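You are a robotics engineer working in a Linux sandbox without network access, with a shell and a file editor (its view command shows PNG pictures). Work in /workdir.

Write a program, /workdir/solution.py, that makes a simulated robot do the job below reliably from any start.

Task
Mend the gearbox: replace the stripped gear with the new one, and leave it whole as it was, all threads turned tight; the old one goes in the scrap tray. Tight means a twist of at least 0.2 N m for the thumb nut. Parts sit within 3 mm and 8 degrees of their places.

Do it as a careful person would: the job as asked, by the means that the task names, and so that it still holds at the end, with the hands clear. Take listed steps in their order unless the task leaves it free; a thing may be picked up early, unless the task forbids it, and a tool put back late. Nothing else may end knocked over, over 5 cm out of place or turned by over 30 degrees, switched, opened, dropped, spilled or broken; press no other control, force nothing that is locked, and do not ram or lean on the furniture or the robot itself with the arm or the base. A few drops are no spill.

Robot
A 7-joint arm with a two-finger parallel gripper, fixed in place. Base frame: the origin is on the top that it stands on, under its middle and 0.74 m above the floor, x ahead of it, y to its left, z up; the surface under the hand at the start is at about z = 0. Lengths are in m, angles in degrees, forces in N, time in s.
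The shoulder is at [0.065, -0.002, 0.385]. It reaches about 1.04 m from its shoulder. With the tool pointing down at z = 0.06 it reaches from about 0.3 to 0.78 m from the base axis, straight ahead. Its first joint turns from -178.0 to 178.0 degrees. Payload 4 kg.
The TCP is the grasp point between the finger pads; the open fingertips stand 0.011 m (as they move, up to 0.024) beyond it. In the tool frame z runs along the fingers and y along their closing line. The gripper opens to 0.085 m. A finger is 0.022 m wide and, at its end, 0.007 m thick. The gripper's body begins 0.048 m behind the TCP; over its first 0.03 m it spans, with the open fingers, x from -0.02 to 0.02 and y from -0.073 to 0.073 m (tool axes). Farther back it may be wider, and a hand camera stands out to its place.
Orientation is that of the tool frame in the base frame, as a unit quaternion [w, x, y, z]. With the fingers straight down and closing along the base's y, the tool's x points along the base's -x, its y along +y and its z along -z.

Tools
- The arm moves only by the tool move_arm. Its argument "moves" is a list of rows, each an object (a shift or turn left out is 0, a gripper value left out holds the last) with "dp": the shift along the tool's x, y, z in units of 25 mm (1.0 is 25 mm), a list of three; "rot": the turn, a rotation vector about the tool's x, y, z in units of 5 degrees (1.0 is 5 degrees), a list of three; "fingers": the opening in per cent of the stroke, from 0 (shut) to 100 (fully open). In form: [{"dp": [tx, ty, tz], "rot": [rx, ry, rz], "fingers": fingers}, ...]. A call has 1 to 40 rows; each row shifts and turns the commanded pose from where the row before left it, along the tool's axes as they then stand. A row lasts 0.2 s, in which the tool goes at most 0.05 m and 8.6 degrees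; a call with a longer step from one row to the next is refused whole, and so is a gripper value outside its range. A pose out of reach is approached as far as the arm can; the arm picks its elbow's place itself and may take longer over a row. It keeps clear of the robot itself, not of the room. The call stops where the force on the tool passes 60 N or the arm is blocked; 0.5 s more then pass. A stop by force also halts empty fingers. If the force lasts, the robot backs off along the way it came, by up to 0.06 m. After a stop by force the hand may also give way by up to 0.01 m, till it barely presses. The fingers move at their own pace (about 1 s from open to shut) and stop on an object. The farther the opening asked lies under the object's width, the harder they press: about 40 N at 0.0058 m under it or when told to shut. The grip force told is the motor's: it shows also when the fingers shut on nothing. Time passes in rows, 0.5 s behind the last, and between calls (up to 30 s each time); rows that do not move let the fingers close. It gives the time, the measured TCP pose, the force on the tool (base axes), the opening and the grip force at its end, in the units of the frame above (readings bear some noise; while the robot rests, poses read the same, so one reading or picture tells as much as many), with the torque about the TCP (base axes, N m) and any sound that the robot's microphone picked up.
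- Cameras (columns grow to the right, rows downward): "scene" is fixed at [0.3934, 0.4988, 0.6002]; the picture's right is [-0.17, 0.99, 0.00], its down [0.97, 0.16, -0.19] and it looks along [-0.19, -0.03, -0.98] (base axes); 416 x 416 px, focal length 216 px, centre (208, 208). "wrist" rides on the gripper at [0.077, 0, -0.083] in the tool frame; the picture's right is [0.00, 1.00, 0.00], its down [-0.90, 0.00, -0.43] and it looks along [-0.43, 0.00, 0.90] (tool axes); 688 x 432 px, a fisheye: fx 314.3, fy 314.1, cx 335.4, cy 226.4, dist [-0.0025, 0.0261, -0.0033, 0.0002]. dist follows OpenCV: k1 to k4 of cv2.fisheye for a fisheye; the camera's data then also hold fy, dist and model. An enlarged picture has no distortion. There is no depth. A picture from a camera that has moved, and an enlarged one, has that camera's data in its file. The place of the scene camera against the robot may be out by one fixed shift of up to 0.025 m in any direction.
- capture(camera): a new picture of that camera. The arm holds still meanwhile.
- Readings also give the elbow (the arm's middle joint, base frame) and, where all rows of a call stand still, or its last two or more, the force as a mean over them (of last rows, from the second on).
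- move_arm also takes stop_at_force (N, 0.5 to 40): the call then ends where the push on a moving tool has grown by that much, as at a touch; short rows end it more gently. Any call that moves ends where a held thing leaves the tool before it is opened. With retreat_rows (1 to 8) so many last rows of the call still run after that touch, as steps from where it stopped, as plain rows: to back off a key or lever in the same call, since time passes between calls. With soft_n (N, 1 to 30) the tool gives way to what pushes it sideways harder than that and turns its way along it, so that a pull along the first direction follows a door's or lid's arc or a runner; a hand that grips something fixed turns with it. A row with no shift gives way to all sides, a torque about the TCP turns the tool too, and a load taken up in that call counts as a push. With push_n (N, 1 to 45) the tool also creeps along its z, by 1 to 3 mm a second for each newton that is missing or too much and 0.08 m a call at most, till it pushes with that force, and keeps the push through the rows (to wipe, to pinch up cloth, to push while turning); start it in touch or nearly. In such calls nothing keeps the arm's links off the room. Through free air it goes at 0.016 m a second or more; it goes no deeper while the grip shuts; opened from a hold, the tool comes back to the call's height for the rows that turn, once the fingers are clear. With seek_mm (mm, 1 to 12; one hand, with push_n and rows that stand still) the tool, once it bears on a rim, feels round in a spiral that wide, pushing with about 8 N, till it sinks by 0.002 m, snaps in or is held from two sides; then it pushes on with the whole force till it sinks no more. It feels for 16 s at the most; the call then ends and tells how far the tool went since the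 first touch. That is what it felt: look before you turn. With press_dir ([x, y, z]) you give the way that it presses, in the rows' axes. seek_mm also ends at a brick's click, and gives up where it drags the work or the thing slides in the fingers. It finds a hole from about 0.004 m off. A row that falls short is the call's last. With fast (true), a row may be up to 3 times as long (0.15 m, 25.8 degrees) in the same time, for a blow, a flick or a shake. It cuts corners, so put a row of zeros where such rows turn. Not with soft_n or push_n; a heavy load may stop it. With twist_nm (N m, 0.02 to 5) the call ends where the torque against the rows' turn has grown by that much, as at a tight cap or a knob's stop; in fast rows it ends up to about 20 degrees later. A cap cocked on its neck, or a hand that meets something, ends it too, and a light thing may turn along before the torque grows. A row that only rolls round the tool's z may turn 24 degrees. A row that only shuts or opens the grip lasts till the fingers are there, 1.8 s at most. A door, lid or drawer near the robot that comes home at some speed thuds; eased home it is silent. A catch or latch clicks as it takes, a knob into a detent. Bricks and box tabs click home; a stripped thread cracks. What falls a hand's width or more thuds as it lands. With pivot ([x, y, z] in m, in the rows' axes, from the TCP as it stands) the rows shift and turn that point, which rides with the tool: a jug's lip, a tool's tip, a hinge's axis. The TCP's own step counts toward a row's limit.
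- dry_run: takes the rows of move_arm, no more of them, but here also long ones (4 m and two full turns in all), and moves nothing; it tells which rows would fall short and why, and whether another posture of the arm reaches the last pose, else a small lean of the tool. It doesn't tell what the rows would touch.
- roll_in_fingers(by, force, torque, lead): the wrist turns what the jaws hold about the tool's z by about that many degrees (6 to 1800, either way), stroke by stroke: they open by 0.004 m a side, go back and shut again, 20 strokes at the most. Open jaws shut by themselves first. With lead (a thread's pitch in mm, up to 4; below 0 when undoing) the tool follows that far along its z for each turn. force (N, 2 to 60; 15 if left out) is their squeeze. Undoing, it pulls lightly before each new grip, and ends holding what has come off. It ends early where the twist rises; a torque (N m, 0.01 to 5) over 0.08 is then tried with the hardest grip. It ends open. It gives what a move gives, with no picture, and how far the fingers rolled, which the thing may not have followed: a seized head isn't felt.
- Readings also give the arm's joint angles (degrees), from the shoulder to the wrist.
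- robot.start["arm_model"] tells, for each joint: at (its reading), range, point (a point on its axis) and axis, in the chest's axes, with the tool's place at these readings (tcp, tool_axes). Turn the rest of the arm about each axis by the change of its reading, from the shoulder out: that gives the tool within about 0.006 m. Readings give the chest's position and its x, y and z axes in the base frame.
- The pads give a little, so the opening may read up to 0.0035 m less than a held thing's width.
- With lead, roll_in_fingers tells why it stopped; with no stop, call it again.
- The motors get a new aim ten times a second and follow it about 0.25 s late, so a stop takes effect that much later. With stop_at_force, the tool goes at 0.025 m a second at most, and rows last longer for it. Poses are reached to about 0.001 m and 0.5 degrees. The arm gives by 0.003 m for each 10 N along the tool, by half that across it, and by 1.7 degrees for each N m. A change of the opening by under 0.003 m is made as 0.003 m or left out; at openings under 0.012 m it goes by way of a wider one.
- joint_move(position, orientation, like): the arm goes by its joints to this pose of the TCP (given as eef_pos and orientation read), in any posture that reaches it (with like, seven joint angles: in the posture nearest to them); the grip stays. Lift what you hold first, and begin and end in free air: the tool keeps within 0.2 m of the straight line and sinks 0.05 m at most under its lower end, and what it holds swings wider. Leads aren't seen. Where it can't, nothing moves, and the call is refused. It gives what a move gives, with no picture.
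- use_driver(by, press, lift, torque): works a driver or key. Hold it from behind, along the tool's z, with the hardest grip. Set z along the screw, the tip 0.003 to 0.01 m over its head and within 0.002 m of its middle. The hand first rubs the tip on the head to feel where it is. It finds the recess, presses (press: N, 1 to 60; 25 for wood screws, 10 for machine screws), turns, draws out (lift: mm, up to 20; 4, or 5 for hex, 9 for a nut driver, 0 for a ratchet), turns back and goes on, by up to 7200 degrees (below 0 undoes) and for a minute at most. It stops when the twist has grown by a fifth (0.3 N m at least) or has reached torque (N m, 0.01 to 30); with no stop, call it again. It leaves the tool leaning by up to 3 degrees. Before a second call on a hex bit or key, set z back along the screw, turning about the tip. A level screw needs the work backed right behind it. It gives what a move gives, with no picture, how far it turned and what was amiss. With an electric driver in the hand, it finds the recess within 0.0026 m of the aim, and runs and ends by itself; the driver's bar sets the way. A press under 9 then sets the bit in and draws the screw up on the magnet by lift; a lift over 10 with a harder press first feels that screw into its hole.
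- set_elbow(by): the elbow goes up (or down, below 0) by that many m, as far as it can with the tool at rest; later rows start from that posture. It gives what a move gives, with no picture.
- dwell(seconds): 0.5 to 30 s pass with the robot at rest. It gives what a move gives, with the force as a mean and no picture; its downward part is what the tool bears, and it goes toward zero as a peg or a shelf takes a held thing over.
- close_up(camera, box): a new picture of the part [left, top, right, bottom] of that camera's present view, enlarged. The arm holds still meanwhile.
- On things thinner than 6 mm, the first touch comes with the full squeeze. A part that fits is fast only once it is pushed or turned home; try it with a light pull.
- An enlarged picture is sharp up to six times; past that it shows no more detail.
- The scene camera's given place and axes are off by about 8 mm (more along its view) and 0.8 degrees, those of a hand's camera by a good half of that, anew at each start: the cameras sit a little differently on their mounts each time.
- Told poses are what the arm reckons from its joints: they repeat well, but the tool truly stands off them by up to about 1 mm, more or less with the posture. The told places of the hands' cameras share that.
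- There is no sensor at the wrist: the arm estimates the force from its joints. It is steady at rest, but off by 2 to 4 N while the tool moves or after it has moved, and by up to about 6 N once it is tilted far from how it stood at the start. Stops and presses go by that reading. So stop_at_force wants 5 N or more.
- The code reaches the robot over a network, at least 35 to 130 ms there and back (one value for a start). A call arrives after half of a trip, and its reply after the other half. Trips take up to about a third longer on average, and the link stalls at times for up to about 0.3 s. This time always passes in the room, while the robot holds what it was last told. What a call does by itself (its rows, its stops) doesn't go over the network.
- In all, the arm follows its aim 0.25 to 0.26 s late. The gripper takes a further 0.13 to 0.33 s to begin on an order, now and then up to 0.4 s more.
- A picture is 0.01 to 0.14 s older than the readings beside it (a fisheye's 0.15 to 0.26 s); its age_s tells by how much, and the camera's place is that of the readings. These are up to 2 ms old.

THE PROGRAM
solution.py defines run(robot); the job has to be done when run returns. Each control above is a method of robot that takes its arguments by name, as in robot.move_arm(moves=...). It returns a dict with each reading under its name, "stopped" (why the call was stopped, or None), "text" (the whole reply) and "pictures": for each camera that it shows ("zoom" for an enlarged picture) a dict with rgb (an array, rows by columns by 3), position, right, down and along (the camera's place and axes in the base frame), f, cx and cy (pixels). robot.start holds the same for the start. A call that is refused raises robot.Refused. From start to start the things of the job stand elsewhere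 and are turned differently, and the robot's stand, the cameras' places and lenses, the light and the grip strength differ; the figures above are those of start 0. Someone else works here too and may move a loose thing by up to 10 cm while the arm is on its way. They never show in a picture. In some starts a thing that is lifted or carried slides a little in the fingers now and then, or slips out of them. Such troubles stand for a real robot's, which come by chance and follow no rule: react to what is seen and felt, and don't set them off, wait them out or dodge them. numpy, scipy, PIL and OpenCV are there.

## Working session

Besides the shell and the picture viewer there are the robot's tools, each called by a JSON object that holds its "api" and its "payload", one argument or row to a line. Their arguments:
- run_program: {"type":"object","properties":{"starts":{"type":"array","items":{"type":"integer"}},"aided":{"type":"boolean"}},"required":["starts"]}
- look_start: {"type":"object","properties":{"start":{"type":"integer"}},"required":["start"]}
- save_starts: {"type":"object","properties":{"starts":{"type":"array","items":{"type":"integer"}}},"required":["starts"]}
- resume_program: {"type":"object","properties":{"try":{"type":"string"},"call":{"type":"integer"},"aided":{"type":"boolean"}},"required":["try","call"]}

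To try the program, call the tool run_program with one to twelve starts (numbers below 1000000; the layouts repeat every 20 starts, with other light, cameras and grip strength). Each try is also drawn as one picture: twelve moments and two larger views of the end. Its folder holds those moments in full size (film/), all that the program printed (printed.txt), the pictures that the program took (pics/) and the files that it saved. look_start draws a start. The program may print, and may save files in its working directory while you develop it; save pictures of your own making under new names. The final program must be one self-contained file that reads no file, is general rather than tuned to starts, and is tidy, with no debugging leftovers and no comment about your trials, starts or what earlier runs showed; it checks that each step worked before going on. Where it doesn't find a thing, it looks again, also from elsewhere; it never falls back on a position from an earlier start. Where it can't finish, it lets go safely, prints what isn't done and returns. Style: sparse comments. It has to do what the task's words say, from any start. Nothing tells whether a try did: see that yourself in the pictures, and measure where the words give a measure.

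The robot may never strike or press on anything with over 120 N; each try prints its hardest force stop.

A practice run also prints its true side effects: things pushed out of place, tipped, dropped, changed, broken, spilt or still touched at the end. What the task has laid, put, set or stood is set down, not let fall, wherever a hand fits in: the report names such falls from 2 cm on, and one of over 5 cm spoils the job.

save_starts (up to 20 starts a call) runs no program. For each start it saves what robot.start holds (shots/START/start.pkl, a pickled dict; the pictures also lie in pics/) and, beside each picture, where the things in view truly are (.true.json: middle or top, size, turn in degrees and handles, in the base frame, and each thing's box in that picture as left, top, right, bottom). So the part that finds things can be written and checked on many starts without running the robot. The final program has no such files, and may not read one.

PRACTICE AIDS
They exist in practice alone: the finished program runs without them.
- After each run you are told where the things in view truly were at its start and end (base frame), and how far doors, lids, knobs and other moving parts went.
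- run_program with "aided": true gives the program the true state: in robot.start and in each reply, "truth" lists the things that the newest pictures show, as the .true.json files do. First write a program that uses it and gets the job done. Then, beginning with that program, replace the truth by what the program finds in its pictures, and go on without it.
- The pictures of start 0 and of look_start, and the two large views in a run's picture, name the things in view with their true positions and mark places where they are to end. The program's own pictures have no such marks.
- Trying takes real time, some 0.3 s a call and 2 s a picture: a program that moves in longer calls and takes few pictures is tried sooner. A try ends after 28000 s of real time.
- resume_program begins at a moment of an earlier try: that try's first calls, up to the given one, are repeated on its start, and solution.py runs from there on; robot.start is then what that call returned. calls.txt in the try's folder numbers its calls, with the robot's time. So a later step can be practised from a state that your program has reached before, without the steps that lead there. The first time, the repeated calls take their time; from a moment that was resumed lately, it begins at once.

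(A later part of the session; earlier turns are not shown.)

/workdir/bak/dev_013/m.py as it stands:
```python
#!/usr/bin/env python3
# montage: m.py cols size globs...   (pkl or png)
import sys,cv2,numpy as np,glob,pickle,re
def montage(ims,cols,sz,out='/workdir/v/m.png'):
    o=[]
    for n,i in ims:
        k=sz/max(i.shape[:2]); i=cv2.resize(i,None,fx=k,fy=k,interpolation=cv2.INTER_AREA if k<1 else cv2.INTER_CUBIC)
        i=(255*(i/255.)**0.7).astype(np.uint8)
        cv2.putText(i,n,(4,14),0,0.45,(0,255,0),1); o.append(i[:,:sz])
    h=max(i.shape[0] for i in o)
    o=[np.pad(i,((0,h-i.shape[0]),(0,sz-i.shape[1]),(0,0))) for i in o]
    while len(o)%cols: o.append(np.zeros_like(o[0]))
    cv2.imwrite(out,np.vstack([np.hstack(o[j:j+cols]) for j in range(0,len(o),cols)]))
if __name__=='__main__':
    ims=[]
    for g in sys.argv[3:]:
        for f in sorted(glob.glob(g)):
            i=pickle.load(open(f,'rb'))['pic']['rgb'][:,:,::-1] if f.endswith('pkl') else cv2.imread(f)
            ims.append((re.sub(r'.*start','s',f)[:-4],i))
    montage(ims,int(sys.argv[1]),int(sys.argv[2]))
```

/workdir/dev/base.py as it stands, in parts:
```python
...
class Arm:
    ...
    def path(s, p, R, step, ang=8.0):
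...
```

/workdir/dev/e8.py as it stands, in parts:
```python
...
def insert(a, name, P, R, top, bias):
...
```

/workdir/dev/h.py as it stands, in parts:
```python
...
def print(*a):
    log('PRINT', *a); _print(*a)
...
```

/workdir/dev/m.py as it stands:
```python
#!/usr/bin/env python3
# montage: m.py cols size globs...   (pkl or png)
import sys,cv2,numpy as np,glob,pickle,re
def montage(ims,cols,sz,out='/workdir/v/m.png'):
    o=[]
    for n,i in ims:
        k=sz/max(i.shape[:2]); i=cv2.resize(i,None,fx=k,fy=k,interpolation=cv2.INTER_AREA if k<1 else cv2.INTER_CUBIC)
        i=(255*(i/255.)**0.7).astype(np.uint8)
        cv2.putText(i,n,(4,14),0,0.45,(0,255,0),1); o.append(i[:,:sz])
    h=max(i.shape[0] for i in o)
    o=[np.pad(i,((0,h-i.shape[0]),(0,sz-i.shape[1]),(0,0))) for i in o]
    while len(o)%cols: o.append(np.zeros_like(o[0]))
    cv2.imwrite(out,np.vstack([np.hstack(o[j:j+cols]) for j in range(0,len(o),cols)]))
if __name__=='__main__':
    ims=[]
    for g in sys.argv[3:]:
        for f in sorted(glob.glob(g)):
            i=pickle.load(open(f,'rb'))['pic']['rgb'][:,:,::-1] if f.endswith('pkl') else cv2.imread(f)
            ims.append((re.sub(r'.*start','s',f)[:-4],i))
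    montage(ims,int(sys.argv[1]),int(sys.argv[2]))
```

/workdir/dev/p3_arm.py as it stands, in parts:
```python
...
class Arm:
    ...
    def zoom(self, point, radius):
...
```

View /workdir/runs/037_start708/film.png

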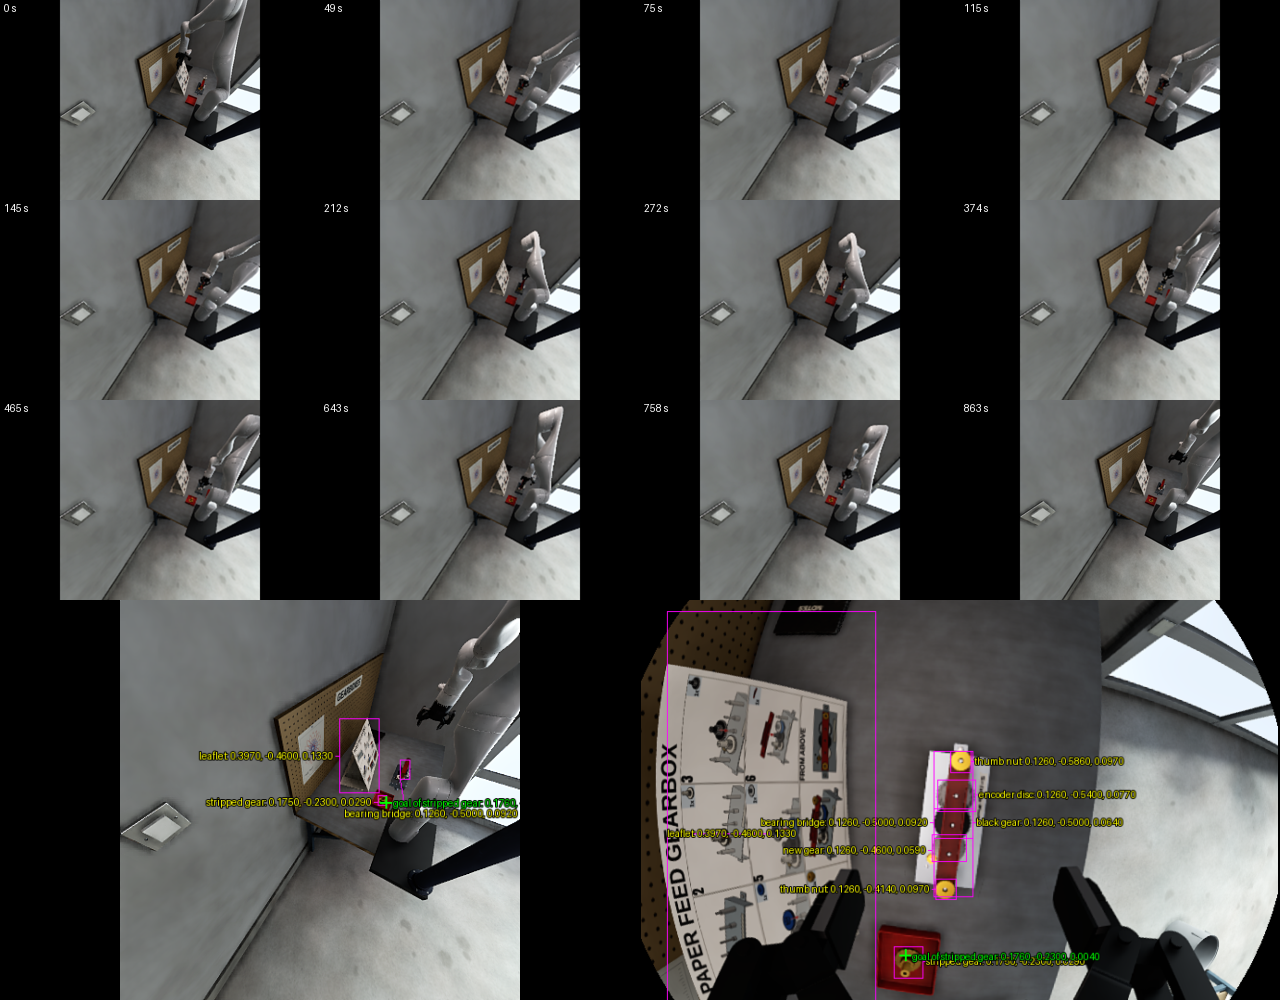

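```bash
cd /workdir && ls runs/037_start708/pics | tail -24 | tr '\n' ' '; ls runs/037_start708/film; cat runs/037_start708/printed.txt; tail -1 runs/037_start708/calls.txt
```

```text
406_zoom.json 406_zoom.png 410_wrist.json 410_wrist.png 411_zoom.json 411_zoom.png 413_wrist.json 413_wrist.png 414_zoom.json 414_zoom.png 415_zoom.json 415_zoom.png 417_zoom.json 417_zoom.png 418_zoom.json 418_zoom.png 419_zoom.json 419_zoom.png 421_wrist.json 421_wrist.png 422_zoom.json 422_zoom.png 423_zoom.json 423_zoom.png 00_0s.png
01_49s.png
02_75s.png
03_115s.png
04_145s.png
05_212s.png
06_272s.png
07_374s.png
08_465s.png
09_643s.png
10_758s.png
11_863s.png
The gearbox is mended.
372 863.3 s close_up
```

```bash
cd /workdir && python3 - <<'EOF'
import glob,cv2,sys
sys.path.insert(0,'dev')
from m import montage
fs=sorted(glob.glob('runs/037_start708/pics/*zoom.png'))
print([f[-12:-9] for f in fs])
sel=fs[-24:]
montage([(f[-12:-9],cv2.imread(f)) for f in sel],6,260)
EOF
```

```text
['003', '007', '010', '012', '015', '017', '021', '022', '025', '086', '149', '162', '175', '190', '204', '217', '218', '227', '237', '246', '253', '259', '263', '270', '276', '280', '287', '293', '297', '304', '312', '315', '321', '326', '330', '336', '368', '371', '378', '406', '411', '414', '415', '417', '418', '419', '422', '423']
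```

View /workdir/v/m.png

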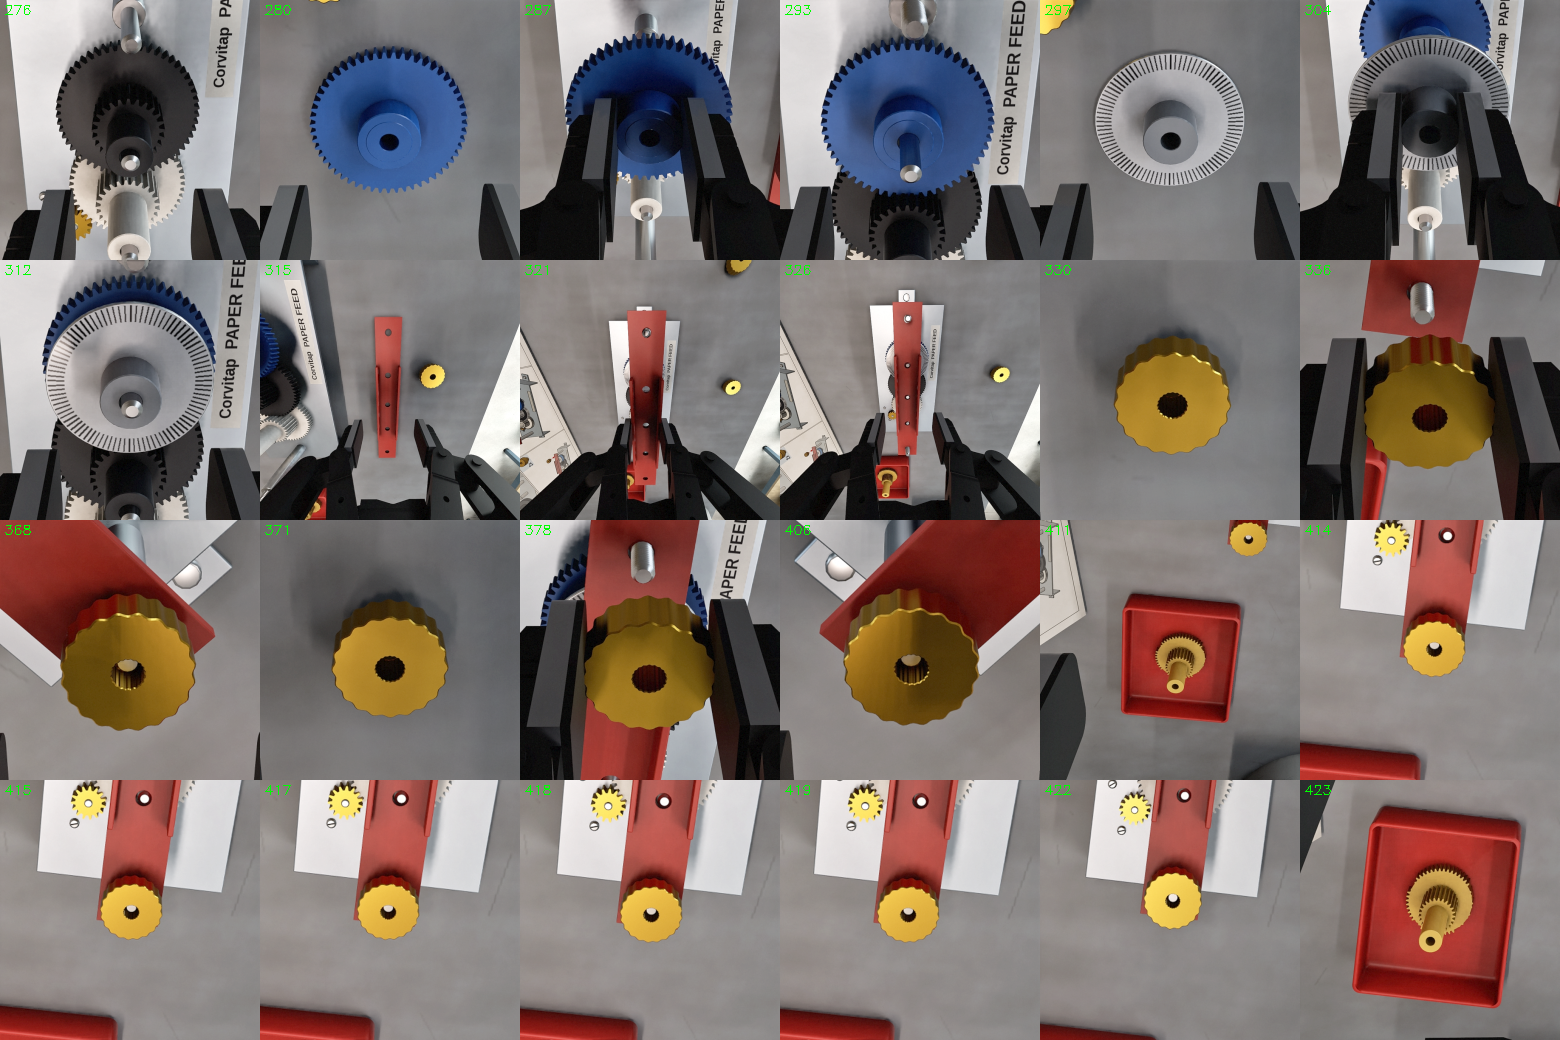

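{"api": "run_program", "payload": {
  "starts": [83412,51735,27960,64081,39127,72553,18866,95204,46318,30779,57642,68130]
}}

```text
start 83412: the program ran to its end; ended at 885 s after 392 calls; force stops 0; side effects: none; picture: runs/040_start83412/film.png
truly, at the start (base frame, m): new gear middle [0.049, -0.804, 0.025], turned -124.0 degrees; black gear middle [0.026, -0.5, 0.064], turned -90.0 degrees; blue gear middle [0.026, -0.54, 0.061], turned -87.0 degrees; encoder disc middle [0.026, -0.54, 0.077], turned -90.0 degrees; bearing bridge middle [0.026, -0.5, 0.093], turned -90.0 degrees; thumb nut middle [0.026, -0.414, 0.097], turned -90.0 degrees; thumb nut middle [0.026, -0.586, 0.097], turned -90.0 degrees; stripped gear middle [0.026, -0.46, 0.059], turned -90.0 degrees; scrap top [0.076, -0.23, 0.004], turned -90.0 degrees; leaflet middle [0.278, -0.394, 0.133], turned -81.0 degrees; scrap tray middle [0.076, -0.23, 0.014], turned -90.0 degrees
truly, at the end (base frame, m): new gear middle [0.026, -0.46, 0.059], turned -93.0 degrees; black gear middle [0.026, -0.5, 0.064], turned -90.0 degrees; blue gear middle [0.026, -0.54, 0.061], turned -83.0 degrees; encoder disc middle [0.026, -0.54, 0.077], turned -90.0 degrees; bearing bridge middle [0.026, -0.5, 0.092], turned -90.0 degrees; thumb nut middle [0.026, -0.414, 0.097], turned -96.0 degrees; thumb nut middle [0.026, -0.586, 0.097], turned -94.0 degrees; stripped gear middle [0.076, -0.239, 0.029], turned -95.0 degrees; scrap top [0.076, -0.23, 0.004], turned -90.0 degrees; leaflet middle [0.278, -0.394, 0.133], turned -81.0 degrees
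The gearbox is mended.

start 51735: the program ran to its end; ended at 852 s after 377 calls; force stops 0; side effects: none; picture: runs/040_start51735/film.png
truly, at the start (base frame, m): new gear middle [0.228, 0.179, 0.025], turned 130.0 degrees; black gear middle [0.301, 0.335, 0.064], turned -135.0 degrees; blue gear middle [0.273, 0.307, 0.061], turned -132.0 degrees; encoder disc middle [0.273, 0.307, 0.077], turned -135.0 degrees; bearing bridge middle [0.301, 0.335, 0.093], turned -135.0 degrees; thumb nut middle [0.362, 0.396, 0.097], turned -135.0 degrees; thumb nut middle [0.24, 0.274, 0.097], turned -135.0 degrees; stripped gear middle [0.33, 0.363, 0.059], turned -135.0 degrees; scrap top [0.528, 0.491, 0.004], turned -135.0 degrees; leaflet middle [0.506, 0.223, 0.133], turned -134.0 degrees
truly, at the end (base frame, m): new gear middle [0.33, 0.363, 0.059], turned 127.0 degrees; black gear middle [0.302, 0.335, 0.064], turned -135.0 degrees; blue gear middle [0.273, 0.307, 0.061], turned -133.0 degrees; encoder disc middle [0.273, 0.307, 0.077], turned -135.0 degrees; bearing bridge middle [0.302, 0.336, 0.092], turned -135.0 degrees; thumb nut middle [0.362, 0.396, 0.097], turned -139.0 degrees; thumb nut middle [0.24, 0.274, 0.097], turned -136.0 degrees; stripped gear middle [0.528, 0.49, 0.029], turned -135.0 degrees; scrap top [0.528, 0.491, 0.004], turned -135.0 degrees; leaflet middle [0.506, 0.223, 0.133], turned -134.0 degrees
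The gearbox is mended.

start 27960: the program ran to its end; ended at 847 s after 348 calls; force stops 0; side effects: none; picture: runs/040_start27960/film.png
truly, at the start (base frame, m): new gear middle [0.114, 0.255, 0.025], turned 3.0 degrees; black gear middle [0.301, 0.335, 0.064], turned -135.0 degrees; blue gear middle [0.273, 0.307, 0.061], turned -132.0 degrees; encoder disc middle [0.273, 0.307, 0.077], turned -135.0 degrees; bearing bridge middle [0.301, 0.335, 0.093], turned -135.0 degrees; thumb nut middle [0.362, 0.396, 0.097], turned -135.0 degrees; thumb nut middle [0.24, 0.274, 0.097], turned -135.0 degrees; stripped gear middle [0.33, 0.363, 0.059], turned -135.0 degrees; scrap top [0.528, 0.491, 0.004], turned -135.0 degrees; leaflet middle [0.552, 0.123, 0.133], turned -137.0 degrees; scrap tray middle [0.528, 0.491, 0.014], turned -135.0 degrees
truly, at the end (base frame, m): new gear middle [0.329, 0.363, 0.059], turned 3.0 degrees; black gear middle [0.302, 0.335, 0.064], turned -134.0 degrees; blue gear middle [0.273, 0.307, 0.061], turned -132.0 degrees; encoder disc middle [0.273, 0.307, 0.077], turned -136.0 degrees; bearing bridge middle [0.302, 0.335, 0.092], turned -135.0 degrees; thumb nut middle [0.362, 0.396, 0.097], turned -151.0 degrees; thumb nut middle [0.24, 0.274, 0.097], turned -139.0 degrees; stripped gear middle [0.528, 0.491, 0.029], turned -135.0 degrees; scrap top [0.528, 0.491, 0.004], turned -135.0 degrees; leaflet middle [0.552, 0.123, 0.133], turned -137.0 degrees
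The gearbox is mended.

start 64081: the program ran to its end; ended at 826 s after 356 calls; force stops 0; side effects: none; picture: runs/040_start64081/film.png
truly, at the start (base frame, m): new gear middle [0.352, -0.15, 0.025], turned 95.0 degrees; black gear middle [0.45, -0.076, 0.064], turned -180.0 degrees; blue gear middle [0.41, -0.076, 0.061], turned -177.0 degrees; encoder disc middle [0.41, -0.076, 0.077], turned 180.0 degrees; bearing bridge middle [0.45, -0.076, 0.093], turned 180.0 degrees; thumb nut middle [0.536, -0.076, 0.097], turned 180.0 degrees; thumb nut middle [0.364, -0.076, 0.097], turned 180.0 degrees; stripped gear middle [0.49, -0.076, 0.059], turned 180.0 degrees; scrap top [0.72, -0.126, 0.004], turned 180.0 degrees
truly, at the end (base frame, m): new gear middle [0.49, -0.076, 0.059], turned 35.0 degrees; black gear middle [0.45, -0.076, 0.064], turned 176.0 degrees; blue gear middle [0.41, -0.076, 0.061], turned -178.0 degrees; encoder disc middle [0.41, -0.076, 0.077], turned 179.0 degrees; bearing bridge middle [0.45, -0.076, 0.092], turned 180.0 degrees; thumb nut middle [0.536, -0.076, 0.097], turned 175.0 degrees; thumb nut middle [0.364, -0.076, 0.097], turned 177.0 degrees; stripped gear middle [0.72, -0.126, 0.029], turned -180.0 degrees; scrap top [0.72, -0.126, 0.004], turned 180.0 degrees; leaflet middle [0.553, -0.307, 0.133], turned -180.0 degrees; scrap tray middle [0.72, -0.126, 0.014], turned 180.0 degrees
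The gearbox is mended.

start 39127: the program ran to its end; ended at 819 s after 347 calls; force stops 0; side effects: none; picture: runs/040_start39127/film.png
truly, at the start (base frame, m): new gear middle [0.048, -0.632, 0.025], turned 72.0 degrees; black gear middle [0.126, -0.5, 0.064], turned -90.0 degrees; blue gear middle [0.126, -0.54, 0.061], turned -87.0 degrees; encoder disc middle [0.126, -0.54, 0.077], turned -90.0 degrees; bearing bridge middle [0.126, -0.5, 0.093], turned -90.0 degrees; thumb nut middle [0.126, -0.414, 0.097], turned -90.0 degrees; thumb nut middle [0.126, -0.586, 0.097], turned -90.0 degrees; stripped gear middle [0.126, -0.46, 0.059], turned -90.0 degrees; scrap top [0.223, -0.494, 0.004], turned -94.0 degrees; scrap tray middle [0.223, -0.494, 0.014], turned -94.0 degrees
truly, at the end (base frame, m): new gear middle [0.126, -0.46, 0.059], turned 73.0 degrees; black gear middle [0.126, -0.5, 0.064], turned -90.0 degrees; blue gear middle [0.126, -0.54, 0.061], turned -87.0 degrees; encoder disc middle [0.126, -0.54, 0.077], turned -90.0 degrees; bearing bridge middle [0.126, -0.5, 0.092], turned -90.0 degrees; thumb nut middle [0.126, -0.414, 0.097], turned -94.0 degrees; thumb nut middle [0.126, -0.586, 0.097], turned -96.0 degrees; stripped gear middle [0.223, -0.494, 0.029], turned -91.0 degrees; scrap top [0.223, -0.494, 0.004], turned -94.0 degrees; scrap tray middle [0.223, -0.494, 0.014], turned -94.0 degrees; leaflet middle [0.437, -0.471, 0.133], turned -85.0 degrees
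The gearbox is mended.

start 72553: the program ran to its end; ended at 801 s after 348 calls; force stops 0; side effects: none; picture: runs/040_start72553/film.png
truly, at the start (base frame, m): new gear middle [0.31, 0.394, 0.025], turned -154.0 degrees; black gear middle [0.372, 0.264, 0.064], turned -135.0 degrees; blue gear middle [0.344, 0.236, 0.061], turned -132.0 degrees; encoder disc middle [0.344, 0.236, 0.077], turned -135.0 degrees; bearing bridge middle [0.372, 0.264, 0.093], turned -135.0 degrees; thumb nut middle [0.433, 0.325, 0.097], turned -135.0 degrees; thumb nut middle [0.311, 0.204, 0.097], turned -135.0 degrees; stripped gear middle [0.4, 0.293, 0.059], turned -135.0 degrees; scrap top [0.598, 0.42, 0.004], turned -135.0 degrees; leaflet middle [0.561, 0.078, 0.133], turned -128.0 degrees
truly, at the end (base frame, m): new gear middle [0.4, 0.292, 0.059], turned -154.0 degrees; black gear middle [0.372, 0.265, 0.064], turned -134.0 degrees; blue gear middle [0.344, 0.236, 0.061], turned -132.0 degrees; encoder disc middle [0.344, 0.236, 0.077], turned -135.0 degrees; bearing bridge middle [0.372, 0.265, 0.092], turned -135.0 degrees; thumb nut middle [0.433, 0.325, 0.097], turned -148.0 degrees; thumb nut middle [0.311, 0.204, 0.097], turned -142.0 degrees; stripped gear middle [0.6, 0.42, 0.029], turned -135.0 degrees; scrap top [0.598, 0.42, 0.004], turned -135.0 degrees; leaflet middle [0.561, 0.078, 0.133], turned -128.0 degrees; scrap tray middle [0.598, 0.42, 0.014], turned -135.0 degrees
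The gearbox is mended.

start 18866: the program ran to its end; ended at 912 s after 404 calls; force stops 0; side effects: none; picture: runs/040_start18866/film.png
truly, at the start (base frame, m): new gear middle [0.448, -0.165, 0.025], turned 138.0 degrees; black gear middle [0.45, -0.076, 0.064], turned -180.0 degrees; blue gear middle [0.41, -0.076, 0.061], turned -177.0 degrees; encoder disc middle [0.41, -0.076, 0.077], turned 180.0 degrees; bearing bridge middle [0.45, -0.076, 0.093], turned 180.0 degrees; thumb nut middle [0.536, -0.076, 0.097], turned 180.0 degrees; thumb nut middle [0.364, -0.076, 0.097], turned 180.0 degrees; stripped gear middle [0.49, -0.076, 0.059], turned 180.0 degrees; scrap top [0.72, -0.126, 0.004], turned 180.0 degrees; leaflet middle [0.369, -0.388, 0.133], turned 175.0 degrees; scrap tray middle [0.72, -0.126, 0.014], turned 180.0 degrees
truly, at the end (base frame, m): new gear middle [0.49, -0.076, 0.059], turned 138.0 degrees; black gear middle [0.45, -0.076, 0.064], turned 180.0 degrees; blue gear middle [0.41, -0.076, 0.061], turned -174.0 degrees; encoder disc middle [0.41, -0.076, 0.077], turned 180.0 degrees; bearing bridge middle [0.45, -0.076, 0.092], turned 180.0 degrees; thumb nut middle [0.536, -0.076, 0.097], turned 173.0 degrees; thumb nut middle [0.364, -0.076, 0.097], turned -163.0 degrees; stripped gear middle [0.72, -0.126, 0.029], turned -180.0 degrees; scrap top [0.72, -0.126, 0.004], turned 180.0 degrees; leaflet middle [0.369, -0.388, 0.133], turned 175.0 degrees; scrap tray middle [0.72, -0.126, 0.014], turned 180.0 degrees
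thumb nut: it slipped out of the fingers
blue gear: it slipped out of the fingers
The gearbox is mended.

start 95204: the program ran to its end; ended at 880 s after 386 calls; force stops 0; side effects: none; picture: runs/040_start95204/film.png
truly, at the start (base frame, m): new gear middle [0.218, -0.799, 0.025], turned -171.0 degrees; black gear middle [0.126, -0.5, 0.064], turned -90.0 degrees; blue gear middle [0.126, -0.54, 0.061], turned -87.0 degrees; encoder disc middle [0.126, -0.54, 0.077], turned -90.0 degrees; bearing bridge middle [0.126, -0.5, 0.093], turned -90.0 degrees; thumb nut middle [0.126, -0.414, 0.097], turned -90.0 degrees; thumb nut middle [0.126, -0.586, 0.097], turned -90.0 degrees; stripped gear middle [0.126, -0.46, 0.059], turned -90.0 degrees; scrap top [0.176, -0.23, 0.004], turned -90.0 degrees; leaflet middle [0.398, -0.415, 0.133], turned -104.0 degrees; scrap tray middle [0.176, -0.23, 0.014], turned -90.0 degrees
truly, at the end (base frame, m): new gear middle [0.126, -0.46, 0.059], turned -77.0 degrees; black gear middle [0.126, -0.5, 0.064], turned -89.0 degrees; blue gear middle [0.126, -0.54, 0.061], turned -86.0 degrees; encoder disc middle [0.126, -0.54, 0.077], turned -90.0 degrees; bearing bridge middle [0.126, -0.5, 0.092], turned -90.0 degrees; thumb nut middle [0.126, -0.414, 0.097], turned -93.0 degrees; thumb nut middle [0.126, -0.586, 0.097], turned -97.0 degrees; stripped gear middle [0.176, -0.23, 0.029], turned -90.0 degrees; scrap top [0.176, -0.23, 0.004], turned -90.0 degrees; leaflet middle [0.398, -0.415, 0.133], turned -104.0 degrees
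The gearbox is mended.

start 46318: the program ran to its end; ended at 803 s after 351 calls; force stops 0; side effects: none; picture: runs/040_start46318/film.png
truly, at the start (base frame, m): new gear middle [0.345, -0.183, 0.025], turned 28.0 degrees; black gear middle [0.45, -0.076, 0.064], turned -180.0 degrees; blue gear middle [0.41, -0.076, 0.061], turned -177.0 degrees; encoder disc middle [0.41, -0.076, 0.077], turned 180.0 degrees; bearing bridge middle [0.45, -0.076, 0.093], turned 180.0 degrees; thumb nut middle [0.536, -0.076, 0.097], turned 180.0 degrees; thumb nut middle [0.364, -0.076, 0.097], turned 180.0 degrees; stripped gear middle [0.49, -0.076, 0.059], turned 180.0 degrees; scrap top [0.72, -0.126, 0.004], turned 180.0 degrees
truly, at the end (base frame, m): new gear middle [0.49, -0.076, 0.059], turned 27.0 degrees; black gear middle [0.45, -0.076, 0.064], turned 180.0 degrees; blue gear middle [0.41, -0.076, 0.061], turned -177.0 degrees; encoder disc middle [0.41, -0.076, 0.077], turned -179.0 degrees; bearing bridge middle [0.45, -0.076, 0.092], turned 180.0 degrees; thumb nut middle [0.536, -0.076, 0.097], turned 173.0 degrees; thumb nut middle [0.364, -0.076, 0.097], turned 174.0 degrees; stripped gear middle [0.721, -0.127, 0.029], turned 180.0 degrees; scrap top [0.72, -0.126, 0.004], turned 180.0 degrees; leaflet middle [0.363, -0.394, 0.133], turned -178.0 degrees; scrap tray middle [0.72, -0.126, 0.014], turned 180.0 degrees
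The gearbox is mended.

start 30779: the program ran to its end; ended at 878 s after 384 calls; force stops 0; side effects: none; picture: runs/040_start30779/film.png
truly, at the start (base frame, m): new gear middle [0.06, -0.797, 0.025], turned 46.0 degrees; black gear middle [0.126, -0.5, 0.064], turned -90.0 degrees; blue gear middle [0.126, -0.54, 0.061], turned -87.0 degrees; encoder disc middle [0.126, -0.54, 0.077], turned -90.0 degrees; bearing bridge middle [0.126, -0.5, 0.093], turned -90.0 degrees; thumb nut middle [0.126, -0.414, 0.097], turned -90.0 degrees; thumb nut middle [0.126, -0.586, 0.097], turned -90.0 degrees; stripped gear middle [0.126, -0.46, 0.059], turned -90.0 degrees; scrap top [0.176, -0.23, 0.004], turned -90.0 degrees; leaflet middle [0.422, -0.481, 0.133], turned -95.0 degrees; scrap tray middle [0.176, -0.23, 0.014], turned -90.0 degrees
truly, at the end (base frame, m): new gear middle [0.126, -0.46, 0.059], turned 153.0 degrees; black gear middle [0.126, -0.5, 0.064], turned -90.0 degrees; blue gear middle [0.126, -0.54, 0.061], turned -87.0 degrees; encoder disc middle [0.126, -0.54, 0.077], turned -90.0 degrees; bearing bridge middle [0.126, -0.5, 0.092], turned -90.0 degrees; thumb nut middle [0.126, -0.414, 0.097], turned -96.0 degrees; thumb nut middle [0.126, -0.586, 0.097], turned -97.0 degrees; stripped gear middle [0.176, -0.23, 0.029], turned -90.0 degrees; scrap top [0.176, -0.23, 0.004], turned -90.0 degrees; leaflet middle [0.422, -0.481, 0.133], turned -95.0 degrees
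The gearbox is mended.

start 57642: the program ran to its end; ended at 945 s after 406 calls; force stops 0; side effects: none; picture: runs/040_start57642/film.png
truly, at the start (base frame, m): new gear middle [0.404, 0.149, 0.025], turned 106.0 degrees; black gear middle [0.372, 0.264, 0.064], turned -135.0 degrees; blue gear middle [0.344, 0.236, 0.061], turned -132.0 degrees; encoder disc middle [0.344, 0.236, 0.077], turned -135.0 degrees; bearing bridge middle [0.372, 0.264, 0.093], turned -135.0 degrees; thumb nut middle [0.433, 0.325, 0.097], turned -135.0 degrees; thumb nut middle [0.311, 0.204, 0.097], turned -135.0 degrees; stripped gear middle [0.4, 0.293, 0.059], turned -135.0 degrees; scrap top [0.598, 0.42, 0.004], turned -135.0 degrees; leaflet middle [0.537, 0.046, 0.133], turned -136.0 degrees
truly, at the end (base frame, m): new gear middle [0.4, 0.293, 0.059], turned 106.0 degrees; black gear middle [0.372, 0.264, 0.064], turned -135.0 degrees; blue gear middle [0.344, 0.236, 0.061], turned -132.0 degrees; encoder disc middle [0.344, 0.236, 0.077], turned -136.0 degrees; bearing bridge middle [0.372, 0.265, 0.092], turned -135.0 degrees; thumb nut middle [0.433, 0.325, 0.097], turned -139.0 degrees; thumb nut middle [0.311, 0.204, 0.097], turned -116.0 degrees; stripped gear middle [0.598, 0.419, 0.029], turned -135.0 degrees; scrap top [0.598, 0.42, 0.004], turned -135.0 degrees; leaflet middle [0.537, 0.046, 0.133], turned -136.0 degrees; scrap tray middle [0.598, 0.42, 0.014], turned -135.0 degrees
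thumb nut: it slipped out of the fingers
black gear: it slipped out of the fingers
bridge: it slipped out of the fingers
The gearbox is mended.

start 68130: the program ran to its end; ended at 827 s after 349 calls; force stops 0; side effects: none; picture: runs/040_start68130/film.png
truly, at the start (base frame, m): new gear middle [0.39, -0.18, 0.025], turned 59.0 degrees; black gear middle [0.45, -0.076, 0.064], turned -180.0 degrees; blue gear middle [0.41, -0.076, 0.061], turned -177.0 degrees; encoder disc middle [0.41, -0.076, 0.077], turned 180.0 degrees; bearing bridge middle [0.45, -0.076, 0.093], turned 180.0 degrees; thumb nut middle [0.536, -0.076, 0.097], turned 180.0 degrees; thumb nut middle [0.364, -0.076, 0.097], turned 180.0 degrees; stripped gear middle [0.49, -0.076, 0.059], turned 180.0 degrees; scrap top [0.72, -0.126, 0.004], turned 180.0 degrees
truly, at the end (base frame, m): new gear middle [0.49, -0.076, 0.059], turned 60.0 degrees; black gear middle [0.45, -0.076, 0.064], turned 179.0 degrees; blue gear middle [0.41, -0.076, 0.061], turned -179.0 degrees; encoder disc middle [0.41, -0.076, 0.077], turned 179.0 degrees; bearing bridge middle [0.45, -0.076, 0.092], turned 180.0 degrees; thumb nut middle [0.536, -0.076, 0.097], turned 175.0 degrees; thumb nut middle [0.364, -0.076, 0.097], turned 174.0 degrees; stripped gear middle [0.72, -0.126, 0.029], turned 180.0 degrees; scrap top [0.72, -0.126, 0.004], turned -180.0 degrees; leaflet middle [0.489, -0.345, 0.133], turned -179.0 degrees; scrap tray middle [0.72, -0.126, 0.014], turned -180.0 degrees
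The gearbox is mended.
```

```bash
cd /workdir && md5sum solution.py runs/037_start700/solution.py runs/040_start68130/solution.py; cat runs/037_*/printed.txt runs/039_*/printed.txt runs/040_*/printed.txt | sed 's/.*: //' | sort | uniq -c; grep -l slipped runs/037_*/printed.txt runs/039_*/printed.txt runs/040_*/printed.txt | wc -l; grep -n -i -E "start ?[0-9]|trial|debug|harness|fixture" solution.py | wc -l
```

```text
4e7e2cf35fe4cd7dc2e2254117614a9b  solution.py
4e7e2cf35fe4cd7dc2e2254117614a9b  runs/037_start700/solution.py
4e7e2cf35fe4cd7dc2e2254117614a9b  runs/040_start68130/solution.py
     32 The gearbox is mended.
     12 it slipped out of the fingers
      1 the fingers missed the blue gear
7
0
```

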